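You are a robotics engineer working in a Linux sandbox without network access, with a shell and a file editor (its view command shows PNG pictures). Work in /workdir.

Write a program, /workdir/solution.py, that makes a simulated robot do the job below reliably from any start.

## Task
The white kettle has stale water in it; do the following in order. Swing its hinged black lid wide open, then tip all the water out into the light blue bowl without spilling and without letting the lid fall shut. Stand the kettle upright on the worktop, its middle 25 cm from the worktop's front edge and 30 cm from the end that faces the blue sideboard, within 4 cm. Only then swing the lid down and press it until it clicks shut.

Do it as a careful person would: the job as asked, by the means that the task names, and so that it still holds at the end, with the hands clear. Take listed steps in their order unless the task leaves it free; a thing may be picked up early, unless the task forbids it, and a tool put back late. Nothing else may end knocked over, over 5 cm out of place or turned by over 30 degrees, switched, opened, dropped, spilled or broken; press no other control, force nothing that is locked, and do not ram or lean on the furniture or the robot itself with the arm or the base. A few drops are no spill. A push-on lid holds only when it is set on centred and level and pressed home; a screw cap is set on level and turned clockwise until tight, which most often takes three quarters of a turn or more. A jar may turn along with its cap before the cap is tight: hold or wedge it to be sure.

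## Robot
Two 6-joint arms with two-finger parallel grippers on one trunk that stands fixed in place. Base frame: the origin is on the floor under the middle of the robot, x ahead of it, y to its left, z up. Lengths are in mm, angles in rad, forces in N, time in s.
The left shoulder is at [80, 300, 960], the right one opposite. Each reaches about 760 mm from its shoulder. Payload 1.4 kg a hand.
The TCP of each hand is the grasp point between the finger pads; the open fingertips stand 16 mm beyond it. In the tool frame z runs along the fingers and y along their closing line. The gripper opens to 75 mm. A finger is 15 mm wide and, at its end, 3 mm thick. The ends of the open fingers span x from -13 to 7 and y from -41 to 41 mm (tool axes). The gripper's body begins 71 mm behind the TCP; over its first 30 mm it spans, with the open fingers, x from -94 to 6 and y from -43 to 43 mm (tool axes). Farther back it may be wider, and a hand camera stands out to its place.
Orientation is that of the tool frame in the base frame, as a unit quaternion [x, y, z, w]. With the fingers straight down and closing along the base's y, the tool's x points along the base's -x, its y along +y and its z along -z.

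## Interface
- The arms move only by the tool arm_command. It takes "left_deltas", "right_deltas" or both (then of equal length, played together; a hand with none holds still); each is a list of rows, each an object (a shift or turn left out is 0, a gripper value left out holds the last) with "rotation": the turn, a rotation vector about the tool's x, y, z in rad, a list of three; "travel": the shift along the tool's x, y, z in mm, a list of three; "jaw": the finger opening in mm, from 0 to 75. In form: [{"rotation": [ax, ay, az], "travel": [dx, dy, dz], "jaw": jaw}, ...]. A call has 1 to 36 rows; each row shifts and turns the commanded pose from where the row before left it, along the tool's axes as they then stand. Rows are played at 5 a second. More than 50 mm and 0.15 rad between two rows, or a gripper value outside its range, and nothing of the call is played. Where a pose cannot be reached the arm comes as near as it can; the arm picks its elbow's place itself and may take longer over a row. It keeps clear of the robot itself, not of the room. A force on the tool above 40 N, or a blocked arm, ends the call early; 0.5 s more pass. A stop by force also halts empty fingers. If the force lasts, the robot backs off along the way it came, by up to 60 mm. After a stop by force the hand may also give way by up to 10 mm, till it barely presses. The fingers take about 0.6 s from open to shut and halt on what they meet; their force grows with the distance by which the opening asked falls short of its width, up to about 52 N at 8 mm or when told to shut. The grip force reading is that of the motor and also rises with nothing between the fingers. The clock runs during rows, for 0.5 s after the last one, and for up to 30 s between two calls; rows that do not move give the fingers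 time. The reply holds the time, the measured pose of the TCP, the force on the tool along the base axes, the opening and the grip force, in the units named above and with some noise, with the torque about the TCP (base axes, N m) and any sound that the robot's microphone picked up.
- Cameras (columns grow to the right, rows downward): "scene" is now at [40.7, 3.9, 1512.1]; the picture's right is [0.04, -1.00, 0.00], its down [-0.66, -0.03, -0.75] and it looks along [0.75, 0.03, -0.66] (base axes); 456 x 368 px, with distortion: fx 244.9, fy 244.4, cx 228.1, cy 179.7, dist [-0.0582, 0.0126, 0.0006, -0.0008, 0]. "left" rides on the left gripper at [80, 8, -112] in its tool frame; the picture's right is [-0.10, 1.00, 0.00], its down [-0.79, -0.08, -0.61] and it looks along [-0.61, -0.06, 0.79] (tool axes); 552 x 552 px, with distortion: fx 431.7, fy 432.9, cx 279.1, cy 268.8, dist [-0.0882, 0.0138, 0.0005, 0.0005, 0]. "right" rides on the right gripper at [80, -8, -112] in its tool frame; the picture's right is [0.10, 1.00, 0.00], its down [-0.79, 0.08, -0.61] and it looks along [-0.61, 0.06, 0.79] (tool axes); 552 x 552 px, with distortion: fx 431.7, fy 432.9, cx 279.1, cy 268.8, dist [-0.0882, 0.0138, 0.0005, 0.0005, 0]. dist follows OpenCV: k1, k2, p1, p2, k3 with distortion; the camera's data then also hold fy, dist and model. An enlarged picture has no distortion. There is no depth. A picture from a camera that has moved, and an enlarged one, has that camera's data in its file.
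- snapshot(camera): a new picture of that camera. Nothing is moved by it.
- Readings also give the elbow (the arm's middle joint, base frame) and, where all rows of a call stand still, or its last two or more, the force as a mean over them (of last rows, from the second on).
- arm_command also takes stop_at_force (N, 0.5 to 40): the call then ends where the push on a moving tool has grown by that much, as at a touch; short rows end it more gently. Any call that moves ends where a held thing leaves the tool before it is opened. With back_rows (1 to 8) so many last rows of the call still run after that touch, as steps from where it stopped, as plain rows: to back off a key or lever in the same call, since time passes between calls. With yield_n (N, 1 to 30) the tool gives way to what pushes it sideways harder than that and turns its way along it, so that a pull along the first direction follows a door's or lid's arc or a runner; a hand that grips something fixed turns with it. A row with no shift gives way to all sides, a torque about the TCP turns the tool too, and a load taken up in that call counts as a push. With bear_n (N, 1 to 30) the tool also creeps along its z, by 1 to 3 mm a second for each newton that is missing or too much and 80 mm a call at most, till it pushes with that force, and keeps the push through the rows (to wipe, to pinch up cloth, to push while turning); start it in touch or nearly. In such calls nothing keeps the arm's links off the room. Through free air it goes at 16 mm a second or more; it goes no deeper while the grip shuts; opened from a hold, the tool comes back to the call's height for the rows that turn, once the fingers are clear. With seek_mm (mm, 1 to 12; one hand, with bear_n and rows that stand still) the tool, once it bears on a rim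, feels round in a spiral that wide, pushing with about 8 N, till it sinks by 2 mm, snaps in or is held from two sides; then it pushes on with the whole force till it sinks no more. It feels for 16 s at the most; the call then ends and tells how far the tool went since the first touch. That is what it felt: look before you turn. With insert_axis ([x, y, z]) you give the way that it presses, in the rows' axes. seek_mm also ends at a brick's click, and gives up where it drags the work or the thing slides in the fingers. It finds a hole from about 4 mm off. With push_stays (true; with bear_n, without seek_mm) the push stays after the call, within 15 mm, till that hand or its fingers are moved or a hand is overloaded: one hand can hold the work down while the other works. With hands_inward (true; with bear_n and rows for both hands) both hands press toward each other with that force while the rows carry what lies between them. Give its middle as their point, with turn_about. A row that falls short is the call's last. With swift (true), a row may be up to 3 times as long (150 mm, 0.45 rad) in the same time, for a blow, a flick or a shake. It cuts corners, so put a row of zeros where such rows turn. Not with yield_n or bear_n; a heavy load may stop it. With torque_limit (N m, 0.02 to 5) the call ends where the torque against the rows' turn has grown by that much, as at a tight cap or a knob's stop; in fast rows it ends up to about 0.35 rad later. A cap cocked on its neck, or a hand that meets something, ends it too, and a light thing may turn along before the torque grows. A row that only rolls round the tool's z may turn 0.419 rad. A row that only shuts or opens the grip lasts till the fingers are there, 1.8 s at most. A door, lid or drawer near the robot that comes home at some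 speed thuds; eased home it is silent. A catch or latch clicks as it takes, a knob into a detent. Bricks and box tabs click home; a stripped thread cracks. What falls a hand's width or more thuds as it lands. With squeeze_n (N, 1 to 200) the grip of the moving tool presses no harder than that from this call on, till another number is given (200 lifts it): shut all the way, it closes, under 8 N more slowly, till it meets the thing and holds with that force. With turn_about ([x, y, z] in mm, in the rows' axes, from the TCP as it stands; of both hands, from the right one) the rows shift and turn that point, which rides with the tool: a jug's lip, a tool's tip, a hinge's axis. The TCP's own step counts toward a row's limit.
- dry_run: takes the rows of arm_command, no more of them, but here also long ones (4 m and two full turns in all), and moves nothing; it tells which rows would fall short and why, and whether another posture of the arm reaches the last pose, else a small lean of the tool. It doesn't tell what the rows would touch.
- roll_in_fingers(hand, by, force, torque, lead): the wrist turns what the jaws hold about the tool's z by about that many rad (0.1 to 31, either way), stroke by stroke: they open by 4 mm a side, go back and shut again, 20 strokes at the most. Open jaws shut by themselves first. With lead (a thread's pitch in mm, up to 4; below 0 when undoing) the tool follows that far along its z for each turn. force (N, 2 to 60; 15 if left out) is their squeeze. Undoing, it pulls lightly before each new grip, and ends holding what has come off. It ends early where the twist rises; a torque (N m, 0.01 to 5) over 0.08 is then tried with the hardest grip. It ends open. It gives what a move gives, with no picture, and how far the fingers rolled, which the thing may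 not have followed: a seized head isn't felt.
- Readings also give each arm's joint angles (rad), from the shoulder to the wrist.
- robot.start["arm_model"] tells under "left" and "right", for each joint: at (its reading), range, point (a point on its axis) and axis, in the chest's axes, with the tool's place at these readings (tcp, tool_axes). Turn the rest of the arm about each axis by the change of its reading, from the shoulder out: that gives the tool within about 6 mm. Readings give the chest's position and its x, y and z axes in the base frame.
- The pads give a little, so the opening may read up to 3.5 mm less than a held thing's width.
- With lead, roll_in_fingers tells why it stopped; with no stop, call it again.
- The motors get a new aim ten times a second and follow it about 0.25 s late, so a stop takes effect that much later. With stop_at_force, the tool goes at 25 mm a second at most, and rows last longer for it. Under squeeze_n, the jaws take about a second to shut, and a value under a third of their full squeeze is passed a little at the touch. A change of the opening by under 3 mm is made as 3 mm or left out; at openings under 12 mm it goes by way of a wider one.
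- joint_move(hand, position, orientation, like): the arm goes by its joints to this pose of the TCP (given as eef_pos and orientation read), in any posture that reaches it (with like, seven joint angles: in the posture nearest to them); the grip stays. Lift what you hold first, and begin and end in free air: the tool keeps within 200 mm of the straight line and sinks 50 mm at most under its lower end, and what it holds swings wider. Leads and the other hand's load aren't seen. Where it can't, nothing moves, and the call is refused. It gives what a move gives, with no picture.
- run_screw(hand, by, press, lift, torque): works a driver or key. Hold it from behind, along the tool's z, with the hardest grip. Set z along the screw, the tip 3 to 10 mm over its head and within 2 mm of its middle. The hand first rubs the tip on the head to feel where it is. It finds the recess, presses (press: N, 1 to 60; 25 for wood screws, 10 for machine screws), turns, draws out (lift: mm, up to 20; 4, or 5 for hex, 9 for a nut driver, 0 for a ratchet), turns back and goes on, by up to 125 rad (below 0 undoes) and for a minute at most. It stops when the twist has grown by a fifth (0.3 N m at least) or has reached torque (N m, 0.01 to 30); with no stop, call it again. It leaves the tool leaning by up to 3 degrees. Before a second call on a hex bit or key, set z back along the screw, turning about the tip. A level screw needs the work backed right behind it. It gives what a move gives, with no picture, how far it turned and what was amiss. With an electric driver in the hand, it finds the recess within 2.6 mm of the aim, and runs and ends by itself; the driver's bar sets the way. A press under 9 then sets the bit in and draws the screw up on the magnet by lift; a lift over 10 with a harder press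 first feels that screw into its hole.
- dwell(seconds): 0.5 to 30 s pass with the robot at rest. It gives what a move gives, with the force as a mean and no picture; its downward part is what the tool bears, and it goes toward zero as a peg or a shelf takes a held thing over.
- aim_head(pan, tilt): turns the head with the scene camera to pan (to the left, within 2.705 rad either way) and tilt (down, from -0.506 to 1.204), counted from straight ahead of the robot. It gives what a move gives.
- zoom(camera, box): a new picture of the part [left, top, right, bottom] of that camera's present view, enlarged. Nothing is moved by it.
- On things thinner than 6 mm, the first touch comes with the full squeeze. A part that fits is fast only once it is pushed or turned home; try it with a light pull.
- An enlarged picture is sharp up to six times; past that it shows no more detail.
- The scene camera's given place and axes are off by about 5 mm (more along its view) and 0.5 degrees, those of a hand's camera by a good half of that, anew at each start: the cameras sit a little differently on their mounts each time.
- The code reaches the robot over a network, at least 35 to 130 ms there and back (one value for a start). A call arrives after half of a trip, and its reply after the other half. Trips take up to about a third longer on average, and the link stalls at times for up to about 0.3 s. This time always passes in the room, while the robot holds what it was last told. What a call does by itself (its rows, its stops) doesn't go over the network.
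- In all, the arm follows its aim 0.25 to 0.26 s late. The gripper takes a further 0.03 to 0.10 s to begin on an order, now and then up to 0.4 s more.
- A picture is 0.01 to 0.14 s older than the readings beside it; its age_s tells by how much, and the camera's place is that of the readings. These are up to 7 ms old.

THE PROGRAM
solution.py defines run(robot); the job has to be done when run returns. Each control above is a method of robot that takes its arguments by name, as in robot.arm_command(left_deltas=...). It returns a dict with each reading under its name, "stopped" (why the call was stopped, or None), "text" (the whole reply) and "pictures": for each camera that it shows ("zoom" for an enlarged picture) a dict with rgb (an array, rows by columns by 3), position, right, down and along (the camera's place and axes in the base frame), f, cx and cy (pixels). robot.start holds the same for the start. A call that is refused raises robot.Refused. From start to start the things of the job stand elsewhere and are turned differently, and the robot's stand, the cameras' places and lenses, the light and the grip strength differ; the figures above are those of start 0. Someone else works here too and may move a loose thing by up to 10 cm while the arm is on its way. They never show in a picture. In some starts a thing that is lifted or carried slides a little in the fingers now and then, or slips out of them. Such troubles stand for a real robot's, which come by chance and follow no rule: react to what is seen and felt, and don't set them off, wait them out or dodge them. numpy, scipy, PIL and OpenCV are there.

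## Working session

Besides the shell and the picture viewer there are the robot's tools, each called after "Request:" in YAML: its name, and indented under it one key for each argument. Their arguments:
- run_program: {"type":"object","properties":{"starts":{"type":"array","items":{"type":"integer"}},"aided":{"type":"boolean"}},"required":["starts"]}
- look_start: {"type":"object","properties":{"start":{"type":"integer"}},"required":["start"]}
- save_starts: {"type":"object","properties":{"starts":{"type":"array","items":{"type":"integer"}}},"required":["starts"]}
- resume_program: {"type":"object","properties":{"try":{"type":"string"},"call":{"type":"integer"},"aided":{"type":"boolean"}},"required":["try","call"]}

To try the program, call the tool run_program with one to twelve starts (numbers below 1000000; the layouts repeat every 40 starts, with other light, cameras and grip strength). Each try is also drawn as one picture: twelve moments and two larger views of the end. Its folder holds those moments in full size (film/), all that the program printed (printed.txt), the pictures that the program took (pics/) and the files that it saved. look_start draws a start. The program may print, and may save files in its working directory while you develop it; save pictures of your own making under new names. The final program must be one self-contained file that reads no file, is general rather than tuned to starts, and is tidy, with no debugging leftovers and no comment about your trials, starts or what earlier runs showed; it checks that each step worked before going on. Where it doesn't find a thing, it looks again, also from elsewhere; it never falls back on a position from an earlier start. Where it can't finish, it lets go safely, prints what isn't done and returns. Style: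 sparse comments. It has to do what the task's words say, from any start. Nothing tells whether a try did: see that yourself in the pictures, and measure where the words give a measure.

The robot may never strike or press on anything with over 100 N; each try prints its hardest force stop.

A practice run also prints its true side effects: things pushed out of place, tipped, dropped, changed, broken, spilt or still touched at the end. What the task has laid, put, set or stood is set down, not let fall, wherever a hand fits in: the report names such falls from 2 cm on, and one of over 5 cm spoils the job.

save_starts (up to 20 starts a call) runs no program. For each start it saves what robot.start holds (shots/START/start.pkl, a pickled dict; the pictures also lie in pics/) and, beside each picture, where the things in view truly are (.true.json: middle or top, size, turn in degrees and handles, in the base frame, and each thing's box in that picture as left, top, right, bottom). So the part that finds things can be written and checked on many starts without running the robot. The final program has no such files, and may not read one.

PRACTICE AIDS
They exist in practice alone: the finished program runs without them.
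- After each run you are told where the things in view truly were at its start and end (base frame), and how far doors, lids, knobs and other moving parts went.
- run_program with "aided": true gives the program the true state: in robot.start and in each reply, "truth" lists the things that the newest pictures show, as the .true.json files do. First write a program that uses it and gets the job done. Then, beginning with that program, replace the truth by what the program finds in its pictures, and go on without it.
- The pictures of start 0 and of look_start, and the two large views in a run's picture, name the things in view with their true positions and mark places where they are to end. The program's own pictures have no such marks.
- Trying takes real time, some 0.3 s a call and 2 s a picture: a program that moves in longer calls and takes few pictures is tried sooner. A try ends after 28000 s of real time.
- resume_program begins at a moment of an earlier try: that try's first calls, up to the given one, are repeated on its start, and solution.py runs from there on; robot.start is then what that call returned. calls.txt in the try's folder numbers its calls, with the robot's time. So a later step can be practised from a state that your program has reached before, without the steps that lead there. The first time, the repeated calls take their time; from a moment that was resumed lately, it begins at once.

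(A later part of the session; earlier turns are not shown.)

```bash
cd /workdir; cat src/a_geo.py src/b_model.py src/c_vis.py
```

```text
"""Opens the kettle, empties it into the bowl, stands it on its place and clicks the lid shut.

Lengths are in mm, angles in rad, poses are 4 x 4 matrices in the base frame. The kettle's own
frame has its origin under its axis, z up and x toward the handle.
"""
import itertools
import time
from collections import namedtuple

import cv2
import numpy as np
from scipy.ndimage import gaussian_filter1d, map_coordinates
from scipy.spatial.transform import Rotation

X, Y, Z = np.eye(3)
DEG = np.pi / 180


class Setback(Exception):
    """A step did not work out; the scene has to be looked at afresh."""


# ---------------------------------------------------------------- geometry

def unit(v):
    return v / (np.linalg.norm(v, axis=-1, keepdims=True) + 1e-9)


def level(angle):
    return np.stack([np.cos(angle), np.sin(angle), 0 * angle], -1)


def rot(axis, angle):
    vector = np.asarray(axis) * np.asarray(angle)[..., None]
    return Rotation.from_rotvec(vector.reshape(-1, 3)).as_matrix().reshape(*vector.shape, 3)


def pose(R=np.eye(3), p=(0, 0, 0)):
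    T = np.zeros((*R.shape[:-2], 4, 4))
    T[..., :3, :3], T[..., :3, 3], T[..., 3, 3] = R, p, 1
    return T


def move(T, pts):
    shift = T[..., None, :3, 3] if np.ndim(pts) > 1 else T[..., :3, 3]
    return pts @ np.swapaxes(T[..., :3, :3], -1, -2) + shift


def shifted(T, by):
    return pose(p=by) @ T


def backed(T, distance):
    return T @ pose(p=-distance * Z)


def turn_between(A, B):
    return Rotation.from_matrix(A[:3, :3].T @ B[:3, :3]).as_rotvec()


def gap(A, B):
    return np.linalg.norm(B[:3, 3] - A[:3, 3]), np.linalg.norm(turn_between(A, B))


def blend(A, B, u):
    return pose(A[:3, :3] @ rot(turn_between(A, B), u), A[:3, 3] + (B[:3, 3] - A[:3, 3]) * u)


def eased(n):
    u = np.arange(1, n + 1) / n
    return u * u * (3 - 2 * u)


def wrap(angle):
    return (angle + np.pi) % (2 * np.pi) - np.pi


def yaw_of(T):
    return np.arctan2(T[1, 0], T[0, 0])


def tilt_of(T):
    return np.arccos(np.clip(T[2, 2], -1, 1))


def pointing(azimuth, down):
    """Tool axes with the fingers toward an azimuth, dipped by an angle, the camera below them."""
    return rot(Z, azimuth) @ rot(Y, np.pi / 2 + down)


# ---------------------------------------------------------------- the arms

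SIDE = {"left": -1.0, "right": 1.0}
UPPER, FORE, FORE_BEND, WRIST = 264.0, 252.2, 0.2402, 74.0
TCP_OFF = np.array([44.0, 0.0, 166.3])
LIMITS = np.array([[-2.583, 3.019], [-1.536, 2.059], [0.035, 3.054],
                   [-1.536, 1.536], [0.035, 3.107], [-2.059, 2.059]])
GIVE = np.array([0, 0.12, 0.21, 0.8, 0.8, 0.8]) / 1000  # joint sag in rad per mm of the kettle's lever
HAND_BALLS = np.array([[x, side * y, z, radius] for side in (1, -1) for x, y, z, radius in
                       ((-3, 27, 5, 12), (-10, 25, -25, 19), (-32, 27, -30, 13), (-20, 22, -55, 27),
                        (-60, 25, -60, 22), (-22, 33, -95, 32), (-66, 33, -95, 32))]
                      + [[-44, 0, -125, 38], [-50, 0, -166, 45], [-95, 0, -166, 42],
                         [30, 0, -112, 13], [55, 0, -112, 13], [80, 0, -112, 16]], float)
FINGER_EDGE = np.array([[6.2, 7.5, -11.7], [6.2, 2.9, 14.7], [6.2, 0, 14.7], [-6, 0, 15], [-30.8, 0, -18.3]])


def arm_foot(hand):
    return np.array([60, -300 * SIDE[hand], 960.0])


def forward(hand, q):
    s = SIDE[hand]
    pitch = q[1] + q[2] + q[3]
    angles = np.array([np.pi / 2, q[1], q[1] + q[2] - FORE_BEND, pitch])
    links = np.array([20, UPPER, FORE, WRIST])
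    wrist = arm_foot(hand) + level(s * q[0]) * (links @ np.sin(angles)) + Z * (links @ np.cos(angles))
    R = rot(Z, s * q[0]) @ rot(Y, pitch) @ rot(X, s * (q[4] - np.pi / 2)) @ rot(Z, s * q[5])
    return pose(R, wrist + R @ TCP_OFF)


def inverse(hand, T):
    """Joint angles and the places of shoulder, elbow and the two wrist joints, for poses [..., 4, 4]."""
    s, R = SIDE[hand], T[..., :3, :3]
    wrist = T[..., :3, 3] - R @ TCP_OFF
    d = wrist - arm_foot(hand)
    azimuth = np.arctan2(d[..., 1], d[..., 0])
    out = level(azimuth)
    ahead, side = (np.einsum("...i,...ij->...j", v, R) for v in (out, np.cross(Z, out)))
    pitch = wrap(np.arctan2(ahead[..., 2], R[..., 2, 2]) - 2) + 2
    r = np.hypot(d[..., 0], d[..., 1]) - 20 - WRIST * np.sin(pitch)
    h = d[..., 2] - WRIST * np.cos(pitch)
    bend = np.arccos(np.clip((r * r + h * h - UPPER ** 2 - FORE ** 2) / (2 * UPPER * FORE), -1, 1))
    lean = np.arctan2(r, h) - np.arctan2(FORE * np.sin(bend), UPPER + FORE * np.cos(bend))
    q = np.stack([s * azimuth, lean, bend + FORE_BEND, pitch - lean - bend - FORE_BEND,
                  np.pi / 2 - s * np.arcsin(np.clip(side[..., 2], -1, 1)),
                  s * np.arctan2(side[..., 0], side[..., 1])], -1)
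    shoulder = arm_foot(hand) + 20 * out
    elbow = shoulder + UPPER * (np.sin(lean)[..., None] * out + np.cos(lean)[..., None] * Z)
    return q, np.stack([shoulder, elbow, shoulder + r[..., None] * out + h[..., None] * Z, wrist], -2)


def sag(hand, T, centre):
    """How far the joints give under the kettle's weight, borne at a point of the tool's frame."""
    q, joints = inverse(hand, T)
    out = level(SIDE[hand] * q[..., 0])
    side, pitch = np.cross(Z, out), q[..., 1:4].sum(-1, keepdims=True)
    axes = np.stack([0 * side, side, side, side, SIDE[hand] * (np.cos(pitch) * out - np.sin(pitch) * Z),
                     SIDE[hand] * T[..., :3, 2]], -2)
    levers = move(T, centre)[..., None, :] - joints[..., [0, 0, 1, 2, 3, 3], :]
    return GIVE * (np.cross(levers, -Z) * axes).sum(-1)


def arm_balls(hand, T):
    """Centres and radii of balls that cover the hand and the arm."""
    joints = inverse(hand, T)[1]
    along = [joints[..., i, :] * (1 - u) + joints[..., i + 1, :] * u
             for i, n in enumerate((5, 6, 2)) for u in np.arange(n) / n]
    centres = np.concatenate([move(T, HAND_BALLS[:, :3]), np.stack(along, -2)], -2)
    return centres, np.r_[HAND_BALLS[:, 3], np.full(len(along), 44.0)]


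def comfort(hand, T, load_at=None):
    """1 or more well within the arm's reach, 0 at a joint's end or with the elbow nearly straight."""
    q = inverse(hand, T)[0]
    slack = (q[..., 2] - FORE_BEND - 0.4) / 0.35
    if load_at is not None:
        q = q - sag(hand, T, load_at)
    return np.minimum(slack, (np.minimum(q - LIMITS[:, 0], LIMITS[:, 1] - q).min(-1) - 0.02) / 0.2)


def straight(A, B, point=np.zeros(3)):
    """A curve of poses on which a point of the moving frame goes straight."""
    return lambda u: blend(A @ pose(p=point), B @ pose(p=point), u) @ pose(p=-point)


def by_joints(hand, A, B):
    a, b = inverse(hand, A)[0], inverse(hand, B)[0]
    return lambda u: forward(hand, a + (b - a) * u)


def samples(curve, n=13):
    return np.array([curve(u) for u in np.linspace(0, 1, n)])


def length_of(curve):
    """In steps of 16 mm or 3 degrees."""
    marks = samples(curve)
    return sum(max(distance / 16, turn / (3 * DEG)) for distance, turn in map(gap, marks, marks[1:]))


# ---------------------------------------------------------------- the things

TOP = 910.0
SLAB = 30.0
BOWL = np.array([[45, 0], [66, 17], [80, 40], [88, 65], [90, 82.0]])
BODY = np.array([[78, 0], [78, 30], [61.5, 196.0]])
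HINGE = np.array([58.0, 0, 199])
KNOB = np.array([-16.0, 0, 222])
LIP = np.array([-81.0, 0, 196])
SWITCH = np.array([52.0, -97, 22])
BAR = np.array([126.0, 0, 92])
WEIGHT_AT = np.array([8.0, 0, 75])
MIDDLES = np.array([[0, 0, 0], [28.0, 0, 0]])  # of the body, and of body and handle
OPEN = 82 * DEG
THICK = 22.5  # of the handle, and of the knob


def rounded(points, step, blur):
    points = np.asarray(points, float)
    s = np.r_[0, np.cumsum(np.linalg.norm(np.diff(points, axis=0), axis=1))]
    t = np.linspace(0, s[-1], int(s[-1] / step) + 2)
    return gaussian_filter1d(np.column_stack([np.interp(t, s, c) for c in points.T]), blur / step, axis=0, mode="nearest")


def revolved(profile, n=73):
    return profile[:, None, :1] * level(np.linspace(0, 2 * np.pi, n)) + profile[:, None, 1:] * Z


def with_normals(grid):
    return grid, unit(np.cross(np.gradient(grid, axis=1), np.gradient(grid, axis=0)))


def black_parts():
    a = np.linspace(0, 2 * np.pi, 25)[:, None]
    across = np.cross(Y, unit(np.gradient(HANDLE, axis=0)))
    handle = HANDLE[:, None] + 11.3 * (np.cos(a) * across[:, None] + np.sin(a) * Y)
    dome = [[58.5 * u, 208.5 - 7 * u * u] for u in np.linspace(1, 0.01, 8)]
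    lid = revolved(rounded([[53, 195], [58.5, 195]] + dome, 1.5, 1.2))
    lid[..., :2] /= np.maximum(-np.cos(np.linspace(0, 2 * np.pi, 73)) * 58.5 / 44.7, 1)[:, None]  # flat at the spout
    knob = revolved(rounded([[5.2, 207], [5.2, 215.7], [11.9, 218.6], [11.9, 225.2], [0.1, 229.3]], 0.7, 1.5), 25)
    ring = revolved(rounded([[73, 0], [78.2, 0], [78.2, 15.3]], 1.5, 1))
    return {"handle": with_normals(handle), "lid": with_normals(lid),
            "knob": with_normals(knob + KNOB * X), "ring": with_normals(ring)}


HANDLE = rounded([[52, 0, 176.6], [118.9, 0, 184.3], [129.4, 0, 47.7], [66, 0, 34.5]], 0.25, 21.3)
HANDLE = HANDLE[np.linspace(0, len(HANDLE) - 1, 49).astype(int)]
PARTS = black_parts()
BOWL_SHELL = with_normals(revolved(rounded(BOWL, 2, 5)))
KETTLE_BALLS = np.vstack(
    [np.c_[revolved(np.array([[64, 14], [60, 60], [56, 105], [51, 150], [48, 184]]), 13)[:, 1:].reshape(-1, 3), np.full(60, 15)],
     np.c_[HANDLE[12:40:4], np.full(7, 13)], [[*SWITCH, 20], [*LIP + 6 * X, 8], [50, 0, 262, 55]]])


def standing(x, y, yaw):
    return pose(rot(Z, yaw), (x, y, TOP))


def swing(angle):
    R = rot(Y, angle)
    return pose(R, HINGE - R @ HINGE)


def depth_in(pts, lid):
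    """Rough signed distances of points in the kettle's frame from its body, its handle and its lid."""
    x, y, z = np.moveaxis(pts, -1, 0)
    body = np.maximum(np.hypot(x, y) - np.interp(z, BODY[:, 1], BODY[:, 0]), np.maximum(-z, z - 196))
    path = HANDLE[[0, 10, 14, 18, 31, 35, 39, 48], ::2]
    d, ab = pts[..., None, ::2] - path[:-1], np.diff(path, axis=0)
    t = np.clip((d * ab).sum(-1) / (ab * ab).sum(-1), 0, 1)
    handle = np.hypot(np.linalg.norm(d - t[..., None] * ab, axis=-1).min(-1), y) - 11.3
    x, y, z = np.moveaxis(move(swing(-lid), pts), -1, 0)
    r, k = np.hypot(x, y), np.hypot(x - KNOB[0], y)
    u = np.maximum(r / 58.5, -x / 44.7)
    plate = np.max([50 * (u - 1), 195 - z, z - 208.5 + 7 * np.minimum(u, 1) ** 2], axis=0)
    knob = np.minimum(np.maximum(k - 11, abs(z - 222) - 4), np.maximum(k - 5, abs(z - 212) - 8))
    return body, handle, np.minimum(plate, knob)


def contour(part, eye):
    """Points and outward normals where a surface turns away from the eye."""
    P, N = part
    facing = (N * (P - eye)).sum(-1)
    pts, normals = [], []
    for a, b in ((np.s_[:-1], np.s_[1:]), (np.s_[:, :-1], np.s_[:, 1:])):
        hit = facing[a] * facing[b] < 0
        w = (facing[a][hit] / (facing[a][hit] - facing[b][hit]))[:, None]
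        pts.append(P[a][hit] * (1 - w) + P[b][hit] * w)
        normals.append(N[a][hit] * (1 - w) + N[b][hit] * w)
    pts, normals = np.vstack(pts), np.vstack(normals)
    keep = np.unique(np.round(pts / 3), axis=0, return_index=True)[1]
    return pts[keep], unit(normals[keep])


def outline(K, lid, eye):
    """The visible outline of the kettle's black parts in its frame: points, normals, tangents, names."""
    eye = move(np.linalg.inv(K), eye)
    pts, normals, names = [], [], []
    for name, part in PARTS.items():
        S = swing(lid if name in ("lid", "knob") else 0)
        p, n = contour(part, move(np.linalg.inv(S), eye))
        pts.append(move(S, p))
        normals.append(n @ S[:3, :3].T)
        names += [name] * len(p)
    out = level(np.arange(72) * 5 * DEG)
    seam = out * 78 + 15.3 * Z
    seam = seam[(out * unit(eye - seam)).sum(1) > 0.3]
    pts, normals = np.vstack(pts + [seam]), np.vstack(normals + [np.tile(Z, (len(seam), 1))])
    names = np.array(names + ["seam"] * len(seam))
    ray, steps = unit(eye - pts), np.arange(-200, 200, 4.0)
    body, handle, plate = depth_in((pts + 2 * normals)[:, None] + ray[:, None] * steps[:, None], lid)
    hit = np.minimum(body, np.minimum(handle, plate)) < -0.3
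    nearest = len(steps) - 1 - np.argmax(hit[:, ::-1], axis=1)
    on_white = (body[np.arange(len(pts)), nearest] < -0.3) | (names == "seam")
    seen = (~hit.any(1) | on_white & (steps[nearest] < 6)) & (depth_in(pts, lid)[0] > -1.5)
    tangents = unit(np.cross(normals, np.where((names == "seam")[:, None], pts * [1, 1, 0], ray)))
    return pts[seen], normals[seen], tangents[seen], names[seen]


# ---------------------------------------------------------------- seeing

Fit = namedtuple("Fit", "share lid_share kettle")


def project(pic, pts):
    d = pts - np.asarray(pic["position"])
    depth = np.maximum(d @ pic["along"], 1.0)
    x, y = d @ pic["right"] / depth, d @ pic["down"] / depth
    if pic.get("dist") is not None:
        k1, k2, p1, p2, k3 = pic["dist"]
        r2 = x * x + y * y
        g = 1 + r2 * (k1 + r2 * (k2 + r2 * k3))
        x, y = x * g + 2 * p1 * x * y + p2 * (r2 + 2 * x * x), y * g + p1 * (r2 + 2 * y * y) + 2 * p2 * x * y
    return np.stack([pic["f"] * x + pic["cx"], pic.get("fy", pic["f"]) * y + pic["cy"]], -1)


def sample(image, uv):
    return map_coordinates(image, [uv[..., 1], uv[..., 0]], order=1, cval=np.nan)


def masked(pic, image):
    return np.where(pic["hidden"], np.nan, image) if "hidden" in pic else image


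def blurred(pic):
    return cv2.GaussianBlur(pic["rgb"].astype(np.float32), (0, 0), 0.8)


def lightness(pic):
    return masked(pic, np.log(blurred(pic).max(2) + 25))


def hide(pic, centres, radii):
    """Marks what these balls cover in the picture as not to be used."""
    mask = pic.get("hidden", np.zeros(pic["rgb"].shape[:2], bool)).astype(np.uint8)
    depths = (centres - pic["position"]) @ pic["along"]
    for (u, v), radius, depth in zip(project(pic, centres), radii, depths):
        if depth > 100 and max(abs(u), abs(v)) < 5000:
            cv2.circle(mask, (int(u), int(v)), int(pic["f"] * radius / depth), 1, -1)
    pic["hidden"] = mask > 0


def hide_fingers(pic, tool, opening):
    mask = np.zeros(pic["rgb"].shape[:2], np.uint8)
    finger = np.array([[x, opening / 2 + y, z] for z, back, out in ((16, -9, 3), (-10, -26, 11), (-62, -80, 28))
                       for x in (back, 7) for y in (0, out)])
    body = np.array(list(itertools.product((-94, 7), (-70, 70), (-68, -110))))
    for corners in (finger, finger * [1, -1, 1], body):
        uv = np.clip(project(pic, move(tool, corners)), -2000, 2000)
        cv2.fillConvexPoly(mask, cv2.convexHull(uv.astype(np.int32)), 1)
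    pic["hidden"] = cv2.dilate(mask, np.ones((17, 17), np.uint8)) > 0


def find_fingers(pic, tool, opening):
    """How well the fingertips are seen, and how far the hand's camera sits off its given place (tool axes)."""
    edge = rounded(FINGER_EDGE, 1.5, 0.3) + opening / 2 * Y
    pts = np.array([edge, edge[::-1] * [1, -1, 1]])
    n = unit(np.gradient(project(pic, move(tool, pts)), axis=1)[..., ::-1] * [-1, 1])
    image, off = blurred(pic).max(2), np.zeros(3)
    for step, band in ((2, 4), (0.7, 1.5), (0.25, 1)):
        offs = off + step * np.array(list(itertools.product(range(-5, 6), repeat=3)))
        uv = project(pic, move(tool, pts - offs[:, None, None]))
        scores = np.tanh(np.nan_to_num(sample(image, uv + band * n) - sample(image, uv - band * n)) / 50).mean((1, 2))
        off = offs[np.argmax(scores)]
    return scores.max(), off


def mean_seen(values, axis=-1):
    """Mean in which unseen samples count for a little less than nothing was found there."""
    seen = np.isfinite(values)
    return np.nansum(values, axis) / (0.7 * seen.sum(axis) + 0.3 * seen.shape[axis])


def flat_grid(xs, ys):
    return np.stack(np.meshgrid(xs, ys, [TOP], indexing="ij"), -1).reshape(-1, 3)


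def find_worktop(pic):
    """The frame of the worktop's front corner by the sideboard (x to the back, y off its end), and its score."""
    light = lightness(pic)

    def drop(pts, outward, scale):
        step = sample(light, project(pic, pts - 4 * outward)) - sample(light, project(pic, pts + 4 * outward))
        return np.tanh(step / scale)

    along = np.arange(-350, 330, 6.0)[:, None]
    xs, slants = np.arange(330, 640, 1.0), np.arange(-8, 8.1, 0.5) * DEG
    fronts = []
    for back in level(slants):
        edge = xs[:, None, None] * X + along * np.cross(Z, back) + TOP * Z
        fronts.append(mean_seen(drop(edge, -back, 0.15) + drop(edge - SLAB * Z, -back, 0.15)) / 2)
    i, j = np.unravel_index(np.argmax(fronts), np.shape(fronts))
    front = pose(rot(Z, slants[i]), (xs[j], 0, TOP))
    middle = move(front, flat_grid(range(10, 200, 10), range(-150, 250, 10)) - TOP * Z)
    ys, outward = np.arange(200, 700, 1.0), front[:3, 1]
    edge = move(front, ys[:, None, None] * Y + np.arange(10, 330, 5.0)[:, None] * X)
    shade = sample(light, project(pic, edge - 8 * outward)) - np.nanmedian(sample(light, project(pic, middle)))
    ends = mean_seen(drop(edge, outward, 0.4) * (abs(shade) < 0.45))
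    return front @ pose(p=ys[np.argmax(ends)] * Y), min(fronts[i][j], ends.max())


def blueness(pic):
    """Near 1 on the bowl's light blue, near 0 on everything else."""
    rgb = blurred(pic) + 4
    grey = rgb[rgb.min(2) > np.percentile(rgb.min(2), 55)]
    r, g, b = np.moveaxis(np.log(rgb / np.median(grey, axis=0)), -1, 0)
    blue = np.clip((b - r) / 0.3, 0, 1)
    return masked(pic, blue * np.clip(((g - r) / np.maximum(b - r, 0.1) - 0.4) / 0.15, 0, 1) * np.clip((g + 1.0) / 0.3, 0, 1))


def bowl_outline(place, eye):
    out = level(np.arange(72) * 5 * DEG)
    rim = BOWL[-1, 0] * out + BOWL[-1, 1] * Z
    far = (out * unit(eye - place - rim)).sum(1) < 0.1
    pts, normals = contour(BOWL_SHELL, eye - place)
    return np.vstack([rim[far], pts]), np.vstack([out[far], normals])


def find_bowl(pic, places):
    """The best of the places for the bowl, refined, and how well it fits (0 to 1)."""
    blue, eye = blueness(pic), np.asarray(pic["position"])
    disc = revolved(np.array([[20, 82], [50, 82], [75, 82.0]]), 17).reshape(-1, 3)
    place = places[np.argmax(mean_seen(sample(blue, project(pic, places[:, None] + disc))))]
    for reach, step, band in ((36, 4, 8), (6, 1, 3)):
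        pts, normals = bowl_outline(place, eye)
        offsets = np.arange(-reach, reach + 1, step)
        near = flat_grid(place[0] + offsets, place[1] + offsets)
        inner, outer = (sample(blue, project(pic, near[:, None] + pts + s * band * normals)) for s in (-1, 1))
        scores = mean_seen(inner - outer)
        place = near[np.argmax(scores)]
    return place, scores.max()


def kettle_spots(pic, places, count=3):
    """The places that look most like a white body between a dark top and a dark foot."""
    light = lightness(pic)
    light = np.clip((light - np.nanpercentile(light, 75) + 0.55) / 0.35, -1, 1)
    toward = np.arctan2(*(np.asarray(pic["position"]) - places).T[1::-1])[:, None]

    def shade(radius, height, spread):
        pts = places[:, None] + radius * level(toward + np.linspace(-spread, spread, 11)) + height * Z
        return mean_seen(sample(light, project(pic, pts)))

    white = shade(66, 160, 1) + shade(71, 100, 1) + shade(77, 45, 1) + shade(98, 0, 1)
    scores = white / 2 - shade(42, 200, 2.8) - shade(20, 200, 2.8) - shade(78, 7, 1)
    spots = []
    for _ in range(count):
        spots.append(places[np.argmax(scores)])
        scores[np.linalg.norm(places - spots[-1], axis=1) < 60] = -9
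    return spots


def contrast(image, pic, pts, normals, offsets, band):
    inner, outer = (sample(image, project(pic, offsets[:, None] + pts + s * band * normals)) for s in (-1, 1))
    return mean_seen(np.clip(outer - inner, -0.5, 0.5))


def guess_kettle(pic, spot):
    """Coarse poses and lid angles for a kettle near the spot, the likeliest first."""
    image, guesses = lightness(pic), []
    offsets = flat_grid(range(-20, 21, 4), range(-20, 21, 4)) - TOP * Z
    for yaw, lid in itertools.product(np.arange(24) * 15 * DEG, (0, OPEN)):
        K = standing(*spot[:2], yaw)
        pts, normals, _, _ = outline(K, lid, pic["position"])
        scores = contrast(image, pic, move(K, pts), normals @ K[:3, :3].T, offsets, 5) * len(pts) ** 0.3
        guesses.append((scores.max(), shifted(K, offsets[np.argmax(scores)]), lid))
    return [guess[1:] for guess in sorted(guesses, key=lambda guess: -guess[0])]


def find_edges(image, uv, n, reach):
    """The offset along n of the best dark-to-light edge at each point, and its strength."""
    s = np.arange(-reach - 2, reach + 2.1, 0.5)
    v = sample(image, uv[:, None] + n[:, None] * s[:, None])
    s, rows = s[3:-3], np.arange(len(uv))
    rise = np.nan_to_num(v[:, 6:] - v[:, :-6])
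    best = np.argmax(np.minimum(rise, 0.5 + 0.3 * rise) * (1 - 0.4 * (s / reach) ** 2), axis=1)
    slope = np.nan_to_num(np.exp(v[:, 5:-1]) - np.exp(v[:, 1:-5]))
    near = abs(np.arange(len(s)) - best[:, None]) <= 3
    peak = np.clip(np.argmax(np.where(near, slope, -1), axis=1), 1, len(s) - 2)
    a, b, c = (slope[rows, peak + i] for i in (-1, 0, 1))
    return s[peak] + 0.5 * np.clip(0.5 * (a - c) / np.minimum(a - 2 * b + c, -1e-6), -1, 1), rise[rows, best]


def match_outline(image, uv, n, search):
    """Offsets that shift, turn and scale an outline in the picture onto dark-to-light edges."""
    rarity = ((n @ n.T > 0.95).sum(1) + 3.0) ** -0.6
    g = np.arange(-search, search + 1, 3.0)
    shifts, spokes = np.stack(np.meshgrid(g, g), -1).reshape(-1, 1, 2), uv - uv.mean(0)
    best = (-np.inf, 0 * uv)
    for turn, scale in itertools.product(np.linspace(-1, 1, 5) * search / 600, np.linspace(-1, 1, 5) * search / 600):
        offsets = shifts + turn * spokes[:, ::-1] * [1, -1] + scale * spokes
        rise = sample(image, uv + offsets + 3 * n) - sample(image, uv + offsets - 3 * n)
        scores = np.clip(np.nan_to_num(rise), -0.6, 0.6) @ rarity
        best = max(best, (scores.max(), offsets[np.argmax(scores)]), key=lambda match: match[0])
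    return best[1]


def fit_kettle(pic, K0, lid, spread, about, search=0):
    """Refines a pose on the picture's edges; tells what share of the outline, and of the lid's, was found.

    spread tells how far off the guess may be, in shift and in turn about the given point.
    search is how many pixels the whole outline may be off in the picture.
    """
    image, x = lightness(pic), np.zeros(6)

    def placed(y):
        R = rot(y[3:] * spread[3:], 1)
        return pose(R, about - R @ about + y[:3] * spread[:3]) @ K0

    for reach in (12, 8, 5, 3, 3):
        K = placed(x)
        pts, normals, tangents, names = outline(K, lid, pic["position"])
        uv = project(pic, move(K, pts))
        n = unit((project(pic, move(K, pts + tangents)) - uv)[:, ::-1] * [1, -1])
        n *= np.sign(((project(pic, move(K, pts + normals)) - uv) * n).sum(1, keepdims=True))
        offsets = match_outline(image, uv, n, search) if search and reach == 12 else 0 * uv
        d, strength = find_edges(image, uv + offsets, n, reach)
        target, weight = uv + offsets + n * d[:, None], np.clip((strength - 0.12) / 0.3, 0, 1)

        def misses(y):
            return ((project(pic, move(placed(y), pts)) - target) * n).sum(1)

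        for i in range(6):
            r = misses(x)
            J = np.column_stack([(misses(x + e * 1e-3) - r) / 1e-3 for e in np.eye(6)])
            w = weight / (1 + (r / (reach / 4 + (abs(offsets).max() + reach) / 4 ** i)) ** 2) ** 2 / 9
            x = x - np.linalg.solve(J.T @ (J * w[:, None]) + np.eye(6), J.T @ (w * r) + x)
    found, seen = (abs(misses(x)) < 2) & (weight > 0.3), np.isfinite(sample(image, uv))
    hinged = np.isin(names, ("lid", "knob"))
    return Fit(found.sum() / (seen.sum() + 10), found[hinged].sum() / (seen[hinged].sum() + 10), placed(x))


def best_fit(fits):
    return max(fits, key=lambda fit: fit.share)
```

```bash
cd /workdir; cat src/d_plan.py src/e_arm.py
```

```text
# ---------------------------------------------------------------- planning

BACK = 350.0  # farther from the front edge than this, other things stand on the worktop
STAND_OFFS = (145, 85)
HIGH = 135.0  # the kettle's foot passes over the bowl at this height
LOW = 30.0
# The stages of pouring. At steep tilts the handle leans toward the robot, so that the hinge is
# aslant and the lid cannot fall shut. The brim is the rim's lowest point, where the water leaves.
TILTS = np.array([20, 34, 48, 60, 70, 79, 87, 95, 102, 108]) * DEG
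LEANS = np.array([0, 0, 4, 22, 29, 31, 31, 30, 27, 22]) * DEG
BRIM_HEIGHTS = np.array([230, 164, 105, 79, 60, 46, 37, 32, 30, 29])  # over the bowl's rim
BRIM_LEEWAY = np.array([60, 50, 40, 24, 16, 16, 16, 16, 16, 16])


def knob_grasp(azimuth, down):
    R = pointing(azimuth, down)
    return pose(R, KNOB - 2 * Z + 5 * R[:, 2])


def handle_grasp(azimuth):
    """From the side, with the fingers' width on the straight part of the bar."""
    R = rot(Y, -4 * DEG) @ pointing(azimuth, 15 * DEG)
    return pose(R, BAR + 23 * R[:, 2])


def weight_in(grasp):
    return move(np.linalg.inv(grasp), WEIGHT_AT)


LID_GRASPS = [(hand, knob_grasp((90 + askew) * DEG, down * DEG), abs(askew) / 200 + 0.2 * (hand == "right"))
              for hand in SIDE for askew in (0, -12, 12, 24) for down in (2, 8)]
TWIST_GRASPS = [(hand, knob_grasp(azimuth * DEG, down * DEG))
                for hand in SIDE for azimuth in range(-130, 131, 10) for down in (8, 2)]
POUR_GRASP = handle_grasp(112 * DEG)
CARRY_GRASPS = [(hand, handle_grasp(side * (90 + askew) * DEG), askew / 100 + 0.2 * (side < 0))
                for hand in SIDE for side in (1, -1) for askew in (4, 13, 22)]


def stands_about(point, span, step, yaws=np.arange(-150, -39, 10) * DEG):
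    offsets = np.arange(-span, span + 1, step)
    return np.array([standing(point[0] + dx, point[1] + dy, yaw) for dx in offsets for dy in offsets for yaw in yaws])


def pouring(bowl, stance):
    """The kettle's pose for a stance: heading, lean, the brim's offset toward the robot, and tilt."""
    heading, lean, aside, tilt = np.moveaxis(stance, -1, 0)
    near = np.cross(Z, level(heading))
    R = rot(near, tilt) @ rot(Z, heading - lean - np.pi)
    height = BOWL[-1, 1] + np.interp(tilt, TILTS, BRIM_HEIGHTS)
    brim = bowl + height[..., None] * Z - 18 * level(heading) + aside[..., None] * near
    return pose(R, brim - np.einsum("...ij,...j->...i", R, BODY[-1, 1] * Z - BODY[-1, 0] * level(lean)))


class Scene:
    """What was last seen, and what can be done there. Marks are 1 for easy and 0 for not possible."""

    def __init__(self, corner, bowl, kettle, lid, failed):
        self.corner, self.bowl, self.kettle, self.lid, self.failed = corner, bowl, kettle, lid, failed
        self.goal = move(corner, 250 * X - 300 * Y)

    def room(self, centres, radii, lifted=True):
        """A mark for how well these balls keep off the bowl, the worktop and the things at its back."""
        x, y, z = np.moveaxis(move(np.linalg.inv(self.corner), centres), -1, 0)
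        out = np.linalg.norm((centres - self.bowl)[..., :2], axis=-1) - np.interp(z, BOWL[:, 1], BOWL[:, 0])
        over = z - BOWL[-1, 1]
        free = np.where(out > 0, np.hypot(out, np.maximum(over, 0)), over)
        if lifted:
            free = np.minimum(free, np.max([z, -x, y], axis=0))
        behind = np.maximum(BACK - x, z - 300) - radii
        return np.minimum((free - radii - 3) / 25, np.maximum(0.6 + behind / 60, 0.2 + behind / 500)).min(-1)

    def arm_mark(self, hand, T, load_at=None):
        return np.minimum(comfort(hand, T, load_at), self.room(*arm_balls(hand, T)))

    def stand_mark(self, K):
        x, y, _ = np.moveaxis((np.linalg.inv(self.corner) @ K)[..., :3, 3], -1, 0)
        return np.minimum(self.room(move(K, KETTLE_BALLS[:, :3]), KETTLE_BALLS[:, 3], False), (np.minimum(x, -y) - 40) / 50)

    def grasp_mark(self, hand, T, load_at=None):
        mark = np.min([self.arm_mark(hand, T, load_at)] + [self.arm_mark(hand, backed(T, d)) for d in STAND_OFFS], axis=0)
        for failed in self.failed:
            mark = mark.clip(max=1) - 0.3 * np.exp(-(((T - failed) / [0.25, 0.25, 0.25, 40]) ** 2).sum((-2, -1)))
        return mark

    def lid_marks(self, K):
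        return np.array([np.min([self.grasp_mark(hand, K @ swing(a) @ grasp) for a in (0, OPEN)]
                                + [comfort(hand, K @ swing(OPEN / 2) @ grasp)], axis=0).clip(max=1) - fuss
                         for hand, grasp, fuss in LID_GRASPS])

    def lift_mark(self, hand, K, grasp):
        return np.minimum(self.grasp_mark(hand, K @ grasp, weight_in(grasp)),
                          comfort(hand, shifted(K, LOW * Z) @ grasp, weight_in(grasp)))

    def ready_mark(self, K):
        """How well the lid can be opened and the kettle be taken up for pouring."""
        mark = self.lift_mark("right", K, POUR_GRASP)
        return mark if self.lid else np.minimum(mark, self.lid_marks(K).max(0))

    def over(self, hand, K, grasp):
        """A pose high enough to pass the bowl, as nearly above a stand as reach and room allow."""
        shifts = np.array([d * level(a * DEG) for d in range(0, 160, 15) for a in (150, 180, 210, 240)])
        ways = np.array([[shifted(K, shift * u + (LOW + (HIGH - LOW) * u) * Z) for u in (0.25, 0.5, 0.75, 1)] for shift in shifts])
        marks = np.minimum(self.arm_mark(hand, ways @ grasp, weight_in(grasp)),
                           self.room(move(ways, KETTLE_BALLS[:, :3]), KETTLE_BALLS[:, 3], False))
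        scores = marks.clip(max=0.7).mean(1) + marks.clip(max=0.7).min(1) - np.linalg.norm(shifts, axis=1) / 600
        return ways[np.argmax(scores), -1]

    def ready_stands(self):
        stands = stands_about(self.kettle[:3, 3], 150, 30)
        way = np.linalg.norm(stands[:, :3, 3] - self.kettle[:3, 3], axis=1)
        return stands, np.minimum(self.ready_mark(stands), self.stand_mark(stands)).clip(max=1) - way / 300

    def handier_stands(self):
        """Ready stands and, as a second choice, stands nearer to both hands."""
        stands, marks = self.ready_stands()
        near = stands_about(self.corner[0, 3] * X + 130 * X + 80 * Y, 40, 20, yaw_of(self.kettle) + np.linspace(-0.6, 0.6, 5))
        return np.r_[stands, near], np.r_[marks, self.stand_mark(near)], np.r_[0 * marks, np.ones(len(near))]

    def goal_stands(self):
        """Poses at the goal, or a little off it, marked by how well the lid can be shut there."""
        stands = stands_about(self.goal, 18, 6) @ pose(p=-MIDDLES.mean(0))
        stands = stands[self.off_goal(stands) < 24]
        return stands, np.minimum(self.lid_marks(stands).max(0), self.stand_mark(stands)), self.off_goal(stands) / 25

    def off_goal(self, K):
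        return np.linalg.norm((move(K, MIDDLES) - self.goal)[..., :2], axis=-1).max(-1)

    def plan_carry(self, stands, marks, costs=0):
        """The hand, the grasp and the one of the stands that go best together, with their mark."""
        plans = []
        for hand, grasp, fuss in CARRY_GRASPS:
            start = self.lift_mark(hand, self.kettle, grasp)
            if start > 0:
                both = np.minimum(np.minimum(marks, self.lift_mark(hand, stands, grasp)), min(start, 1))
                turn = abs(wrap(np.arctan2(stands[:, 1, 0], stands[:, 0, 0]) - yaw_of(self.kettle)))
                scores = both - costs - fuss - turn / 20 - 9 * (both < 0)
                plans.append((scores.max(), hand, grasp, stands[np.argmax(scores)]))
        if not plans or max(plan[0] for plan in plans) < -5:
            raise Setback("no hand can carry the kettle from where it stands")
        return max(plans, key=lambda plan: plan[0])[1:]

    def plan_set_down(self, hand, grasp):
        """Where this hand stands the kettle: at the goal, or where the left hand can take it on."""
        stands, marks, costs = self.goal_stands()
        direct = np.minimum(marks, self.lift_mark(hand, stands, grasp)).clip(max=1)
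        if direct.max() > 0.25:
            return stands[np.argmax(direct - costs - 9 * (direct < 0.25))]
        stands = stands_about(self.goal - 60 * X, 120, 20)
        onward = np.max([self.lift_mark("left", stands, g).clip(max=1) - fuss for _, g, fuss in CARRY_GRASPS[:3]], axis=0)
        marks = np.min([onward, self.lift_mark(hand, stands, grasp), self.stand_mark(stands)], axis=0)
        return stands[np.argmax(marks - np.linalg.norm(stands[:, :3, 3] - self.goal, axis=1) / 400)]

    def strokes(self, route, overlap):
        """Splits a route into strokes, each with the grasp on the knob that lasts longest; None if there is a gap."""
        marks = np.array([self.grasp_mark(hand, route @ grasp) for hand, grasp in TWIST_GRASPS])
        fuss = np.array([[0.1 * (hand == "right")] for hand, _ in TWIST_GRASPS])
        u, start, strokes = np.linspace(0, 1, len(route)), 0, []
        while len(strokes) < 5:
            lasting = np.minimum.accumulate(marks[:, start:], axis=1).clip(max=1)
            scores = np.where(lasting > 0.1, u[start:] + 0.4 * (u[start:] == 1) + 0.3 * lasting - fuss, -9)
            i, steps = np.unravel_index(np.argmax(scores), scores.shape)
            strokes.append((*TWIST_GRASPS[i], route[start:start + steps + 1]))
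            if start + steps == len(route) - 1:
                return strokes
            if steps < 2 * overlap:
                break
            start += steps - overlap
        return None

    def plan_twist(self):
        """The hand, its grasp on the knob and the kettle's poses for one stroke toward a ready stand, or None."""
        stands, marks = self.ready_stands()
        K, target = self.kettle, stands[np.argmax(marks)]
        way, short = (target - K)[:3, 3], wrap(yaw_of(target) - yaw_of(K))
        u, plans = np.linspace(0, 1, 61), []
        for turn in (short, short - np.copysign(2 * np.pi, short)):
            # The kettle slides without tipping only while it also turns, so a long way asks for a wiggle.
            yaws = turn * u + max(np.linalg.norm(way) / 40 - abs(turn), 0) / 4 * np.sin(2 * np.pi * u)
            gone = np.r_[0, np.cumsum(abs(np.diff(yaws)) + 1e-6)]
            route = np.array([standing(*(K[:3, 3] + way * g / gone[-1])[:2], yaw_of(K) + a) for g, a in zip(gone, yaws)])
            strokes, room = self.strokes(route, int(6 * DEG / gone[-1] * len(u)) + 1), self.stand_mark(route).min()
            if strokes and room > 0:
                plans.append((2 * min(room, 0.6) - len(strokes) / 2 - abs(turn) / 4, strokes[0]))
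        return max(plans, key=lambda plan: plan[0])[1] if plans else None

    def plan_stance(self, bowl, grasp, stance, stages):
        """The first stance of the easiest way from this stance through these stages, with its mark."""
        heading, lean, aside = np.array(list(itertools.product(np.arange(35, 151, 5) * DEG,
                                                               np.arange(-5, 11, 5) * DEG, (-1, 0, 1, 2)))).T
        stances = np.array([np.c_[heading, LEANS[i] + lean, 4 + BRIM_LEEWAY[i] * aside, TILTS[i] + 0 * lean] for i in stages])
        K = pouring(bowl, stances)
        marks = self.arm_mark("right", K @ grasp, weight_in(grasp))
        room = self.room(move(K, KETTLE_BALLS[:, :3]), KETTLE_BALLS[:, 3])
        costs = abs(lean) / (25 * DEG) + aside ** 2 / 8 + 3 * (0.9 - marks).clip(0) ** 2 + 2 * (0.7 - room).clip(0) ** 2
        to_go = 0
        for before, after, cost in list(zip([stance[None], *stances], stances, costs))[::-1]:
            table = (((before[:, None] - after)[..., :3] / [30 * DEG, 40 * DEG, 80]) ** 2).sum(-1) + cost + to_go
            to_go = table.min(1)
        return stances[0, np.argmin(table)], marks[0, np.argmin(table)]

    def plan_travel(self, hand, A, B):
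        """Stages for an empty hand from one pose to another, clear of the kettle and all else."""
        def mark(start, end):
            T = samples(by_joints(hand, start, end))[1:]
            centres, radii = arm_balls(hand, T)
            off = np.min(depth_in(move(np.linalg.inv(self.kettle), centres), self.lid), axis=0) - radii
            return min(off.min() / 45, self.room(centres, radii).min(), 1)

        far = max(A, B, key=lambda T: T[0, 3])
        vias = [shifted(backed(far, d), h * Z) for d in (30, 90) for h in (0, 70, 140)]
        routes = [(mark(A, B) + 0.1, [B])]
        routes += [(min(mark(A, via), mark(via, B)), [via, B]) for via in vias if comfort(hand, via) > 0.2]
        return max(routes, key=lambda route: route[0])[1]


# ---------------------------------------------------------------- moving

JAW = 47.0


class Link:
    """Calls the robot and keeps its latest readings."""

    def __init__(self, robot):
        self.robot, self.reading = robot, dict(robot.start)

    def __call__(self, control, **arguments):
        try:
            reply = getattr(self.robot, control)(**arguments)
        except self.robot.Refused as refusal:
            raise Setback(f"{control} was refused: {refusal}")
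        self.reading.update(reply)
        return reply


class Arm:
    """The joints are soft, so the command is bent against the load and against the miss that is left."""

    def __init__(self, link, hand):
        self.link, self.hand = link, hand
        self.aim = self.command = self.pose
        self.load, self.load_at, self.trim = 0.0, np.zeros(3), np.zeros(6)
        self.grasp = None  # the tool in the kettle's frame, while the handle is held
        self.way_in = 0.0  # how far the hand has to go straight back to be clear
        self.clicked = False
        self.park = pose(pointing(-SIDE[hand] * 50 * DEG, 20 * DEG),
                         arm_foot(hand) + 330 * level(-SIDE[hand] * 50 * DEG) + 170 * Z)
        self.mount = 0.55, np.zeros(3)
        self.picture()

    def read(self, name):
        return self.link.reading[f"{self.hand}_{name}"]

    @property
    def pose(self):
        return pose(Rotation.from_quat(self.read("orientation")).as_matrix(), self.read("eef_pos"))

    @property
    def kettle(self):
        return self.pose @ np.linalg.inv(self.grasp)

    @property
    def aimed_kettle(self):
        return self.aim @ np.linalg.inv(self.grasp)

    def picture(self):
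        """The hand's latest picture without the fingers, its camera placed by the best view of them so far."""
        pic, opening = dict(self.link.reading["pictures"][self.hand]), self.read("gripper_width")
        self.mount = max(self.mount, find_fingers(pic, self.pose, opening), key=lambda mount: mount[0])
        pic["position"] = pic["position"] + self.pose[:3, :3] @ self.mount[1]
        hide_fingers(pic, self.pose, opening)
        return pic

    def hold(self, K):
        self.grasp = np.linalg.inv(K) @ self.pose
        self.load_at = weight_in(self.grasp)

    def holds(self):
        return abs(self.read("gripper_width") - THICK) < 4.5

    def bent(self):
        q = inverse(self.hand, self.aim)[0] - self.load * sag(self.hand, self.aim, self.load_at) + self.trim
        return forward(self.hand, np.clip(q, LIMITS[:, 0] + 0.015, LIMITS[:, 1] - 0.015))

    def check(self, reply):
        self.clicked |= "click" in reply["text"]
        if reply["stopped"] or "out of reach" in reply["text"]:
            self.aim = self.command = self.pose
            self.trim = np.zeros(6)
            raise Setback(reply["stopped"] or "a pose was out of reach")

    def step(self):
        """A short move by the joints to the present aim."""
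        command = self.bent()
        reply = self.link("joint_move", hand=self.hand, position=command[:3, 3].tolist(), like=self.read("joint angles"),
                          orientation=Rotation.from_matrix(command[:3, :3]).as_quat().tolist())
        self.command = command
        self.check(reply)

    def send(self, commands, jaw=None, **options):
        rows = []
        for target in commands:
            start, (distance, turn) = self.command, gap(self.command, target)
            count = int(max(distance / 48, turn / 0.145)) + 1
            for i in range(count):
                last, self.command = self.command, blend(start, target, (i + 1) / count)
                rows.append({"travel": (last[:3, :3].T @ (self.command - last)[:3, 3]).tolist(),
                             "rotation": turn_between(last, self.command).tolist()})
        if jaw is not None:
            rows[0]["jaw"] = jaw
        for i in range(0, len(rows), 36):
            self.check(self.link("arm_command", **{f"{self.hand}_deltas": rows[i:i + 36]}, **options))

    def glide(self, curve, pace=1.0, jaw=None, load=0.0, trim=None):
        """Follows a curve of poses from rest to rest, while load and trim go over to new values."""
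        rows = int(length_of(curve) / pace + 8 * abs(load - self.load))
        changes = (self.load, load), (self.trim, self.trim if trim is None else trim)
        calls = rows // 34 + 1
        for call in range(calls):
            commands = []
            for u in (call + eased(max(rows // calls, 4))) / calls:
                self.aim, self.load, self.trim = curve(u), *(a + (b - a) * u for a, b in changes)
                commands.append(self.bent())
            self.send(commands, jaw)

    def go(self, T, **options):
        self.glide(straight(self.aim, T), **options)

    def bear(self, curve, pace=1.0, load=None):
        """Follows a curve with the kettle, in short joint moves, since rows would take its sag for a block.

        Given a load, it takes the weight up or hands it over; else it takes off the miss as it goes.
        """
        first, trim = self.load, self.trim
        count = int(length_of(curve) / pace + (0 if load is None else 8 * abs(load - first))) + 1
        for u in np.arange(1, count + 1) / count:
            if load is None:
                self.load, self.trim = self.corrected(0.25)
            else:
                self.load, self.trim = first + (load - first) * u, trim * (1 - u * (load < first))
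            self.aim = curve(u)
            self.step()
            if not self.holds():
                raise Setback("the kettle has slipped from the fingers")

    def carry(self, curve, pace):
        self.bear(lambda u: curve(u) @ self.grasp, pace)

    def corrected(self, gain):
        """Load and trim that would take this share off the present miss."""
        miss = inverse(self.hand, self.aim)[0] - inverse(self.hand, self.pose)[0]
        give = sag(self.hand, self.aim, self.load_at)
        more = -miss @ give / (give @ give) if self.load > 0.3 else 0.0
        return np.clip(self.load + gain * more, 0, 1.6), np.clip(self.trim + gain * (miss + more * give), -0.1, 0.1)

    def jaws(self, opening, **options):
        self.send([self.command], opening, **options)

    def let_go(self):
        """Takes the strain off the joints, so that the hand does not spring, and opens the fingers."""
        self.grasp = None
        self.go(self.pose, trim=np.zeros(6))
        self.jaws(JAW)
```

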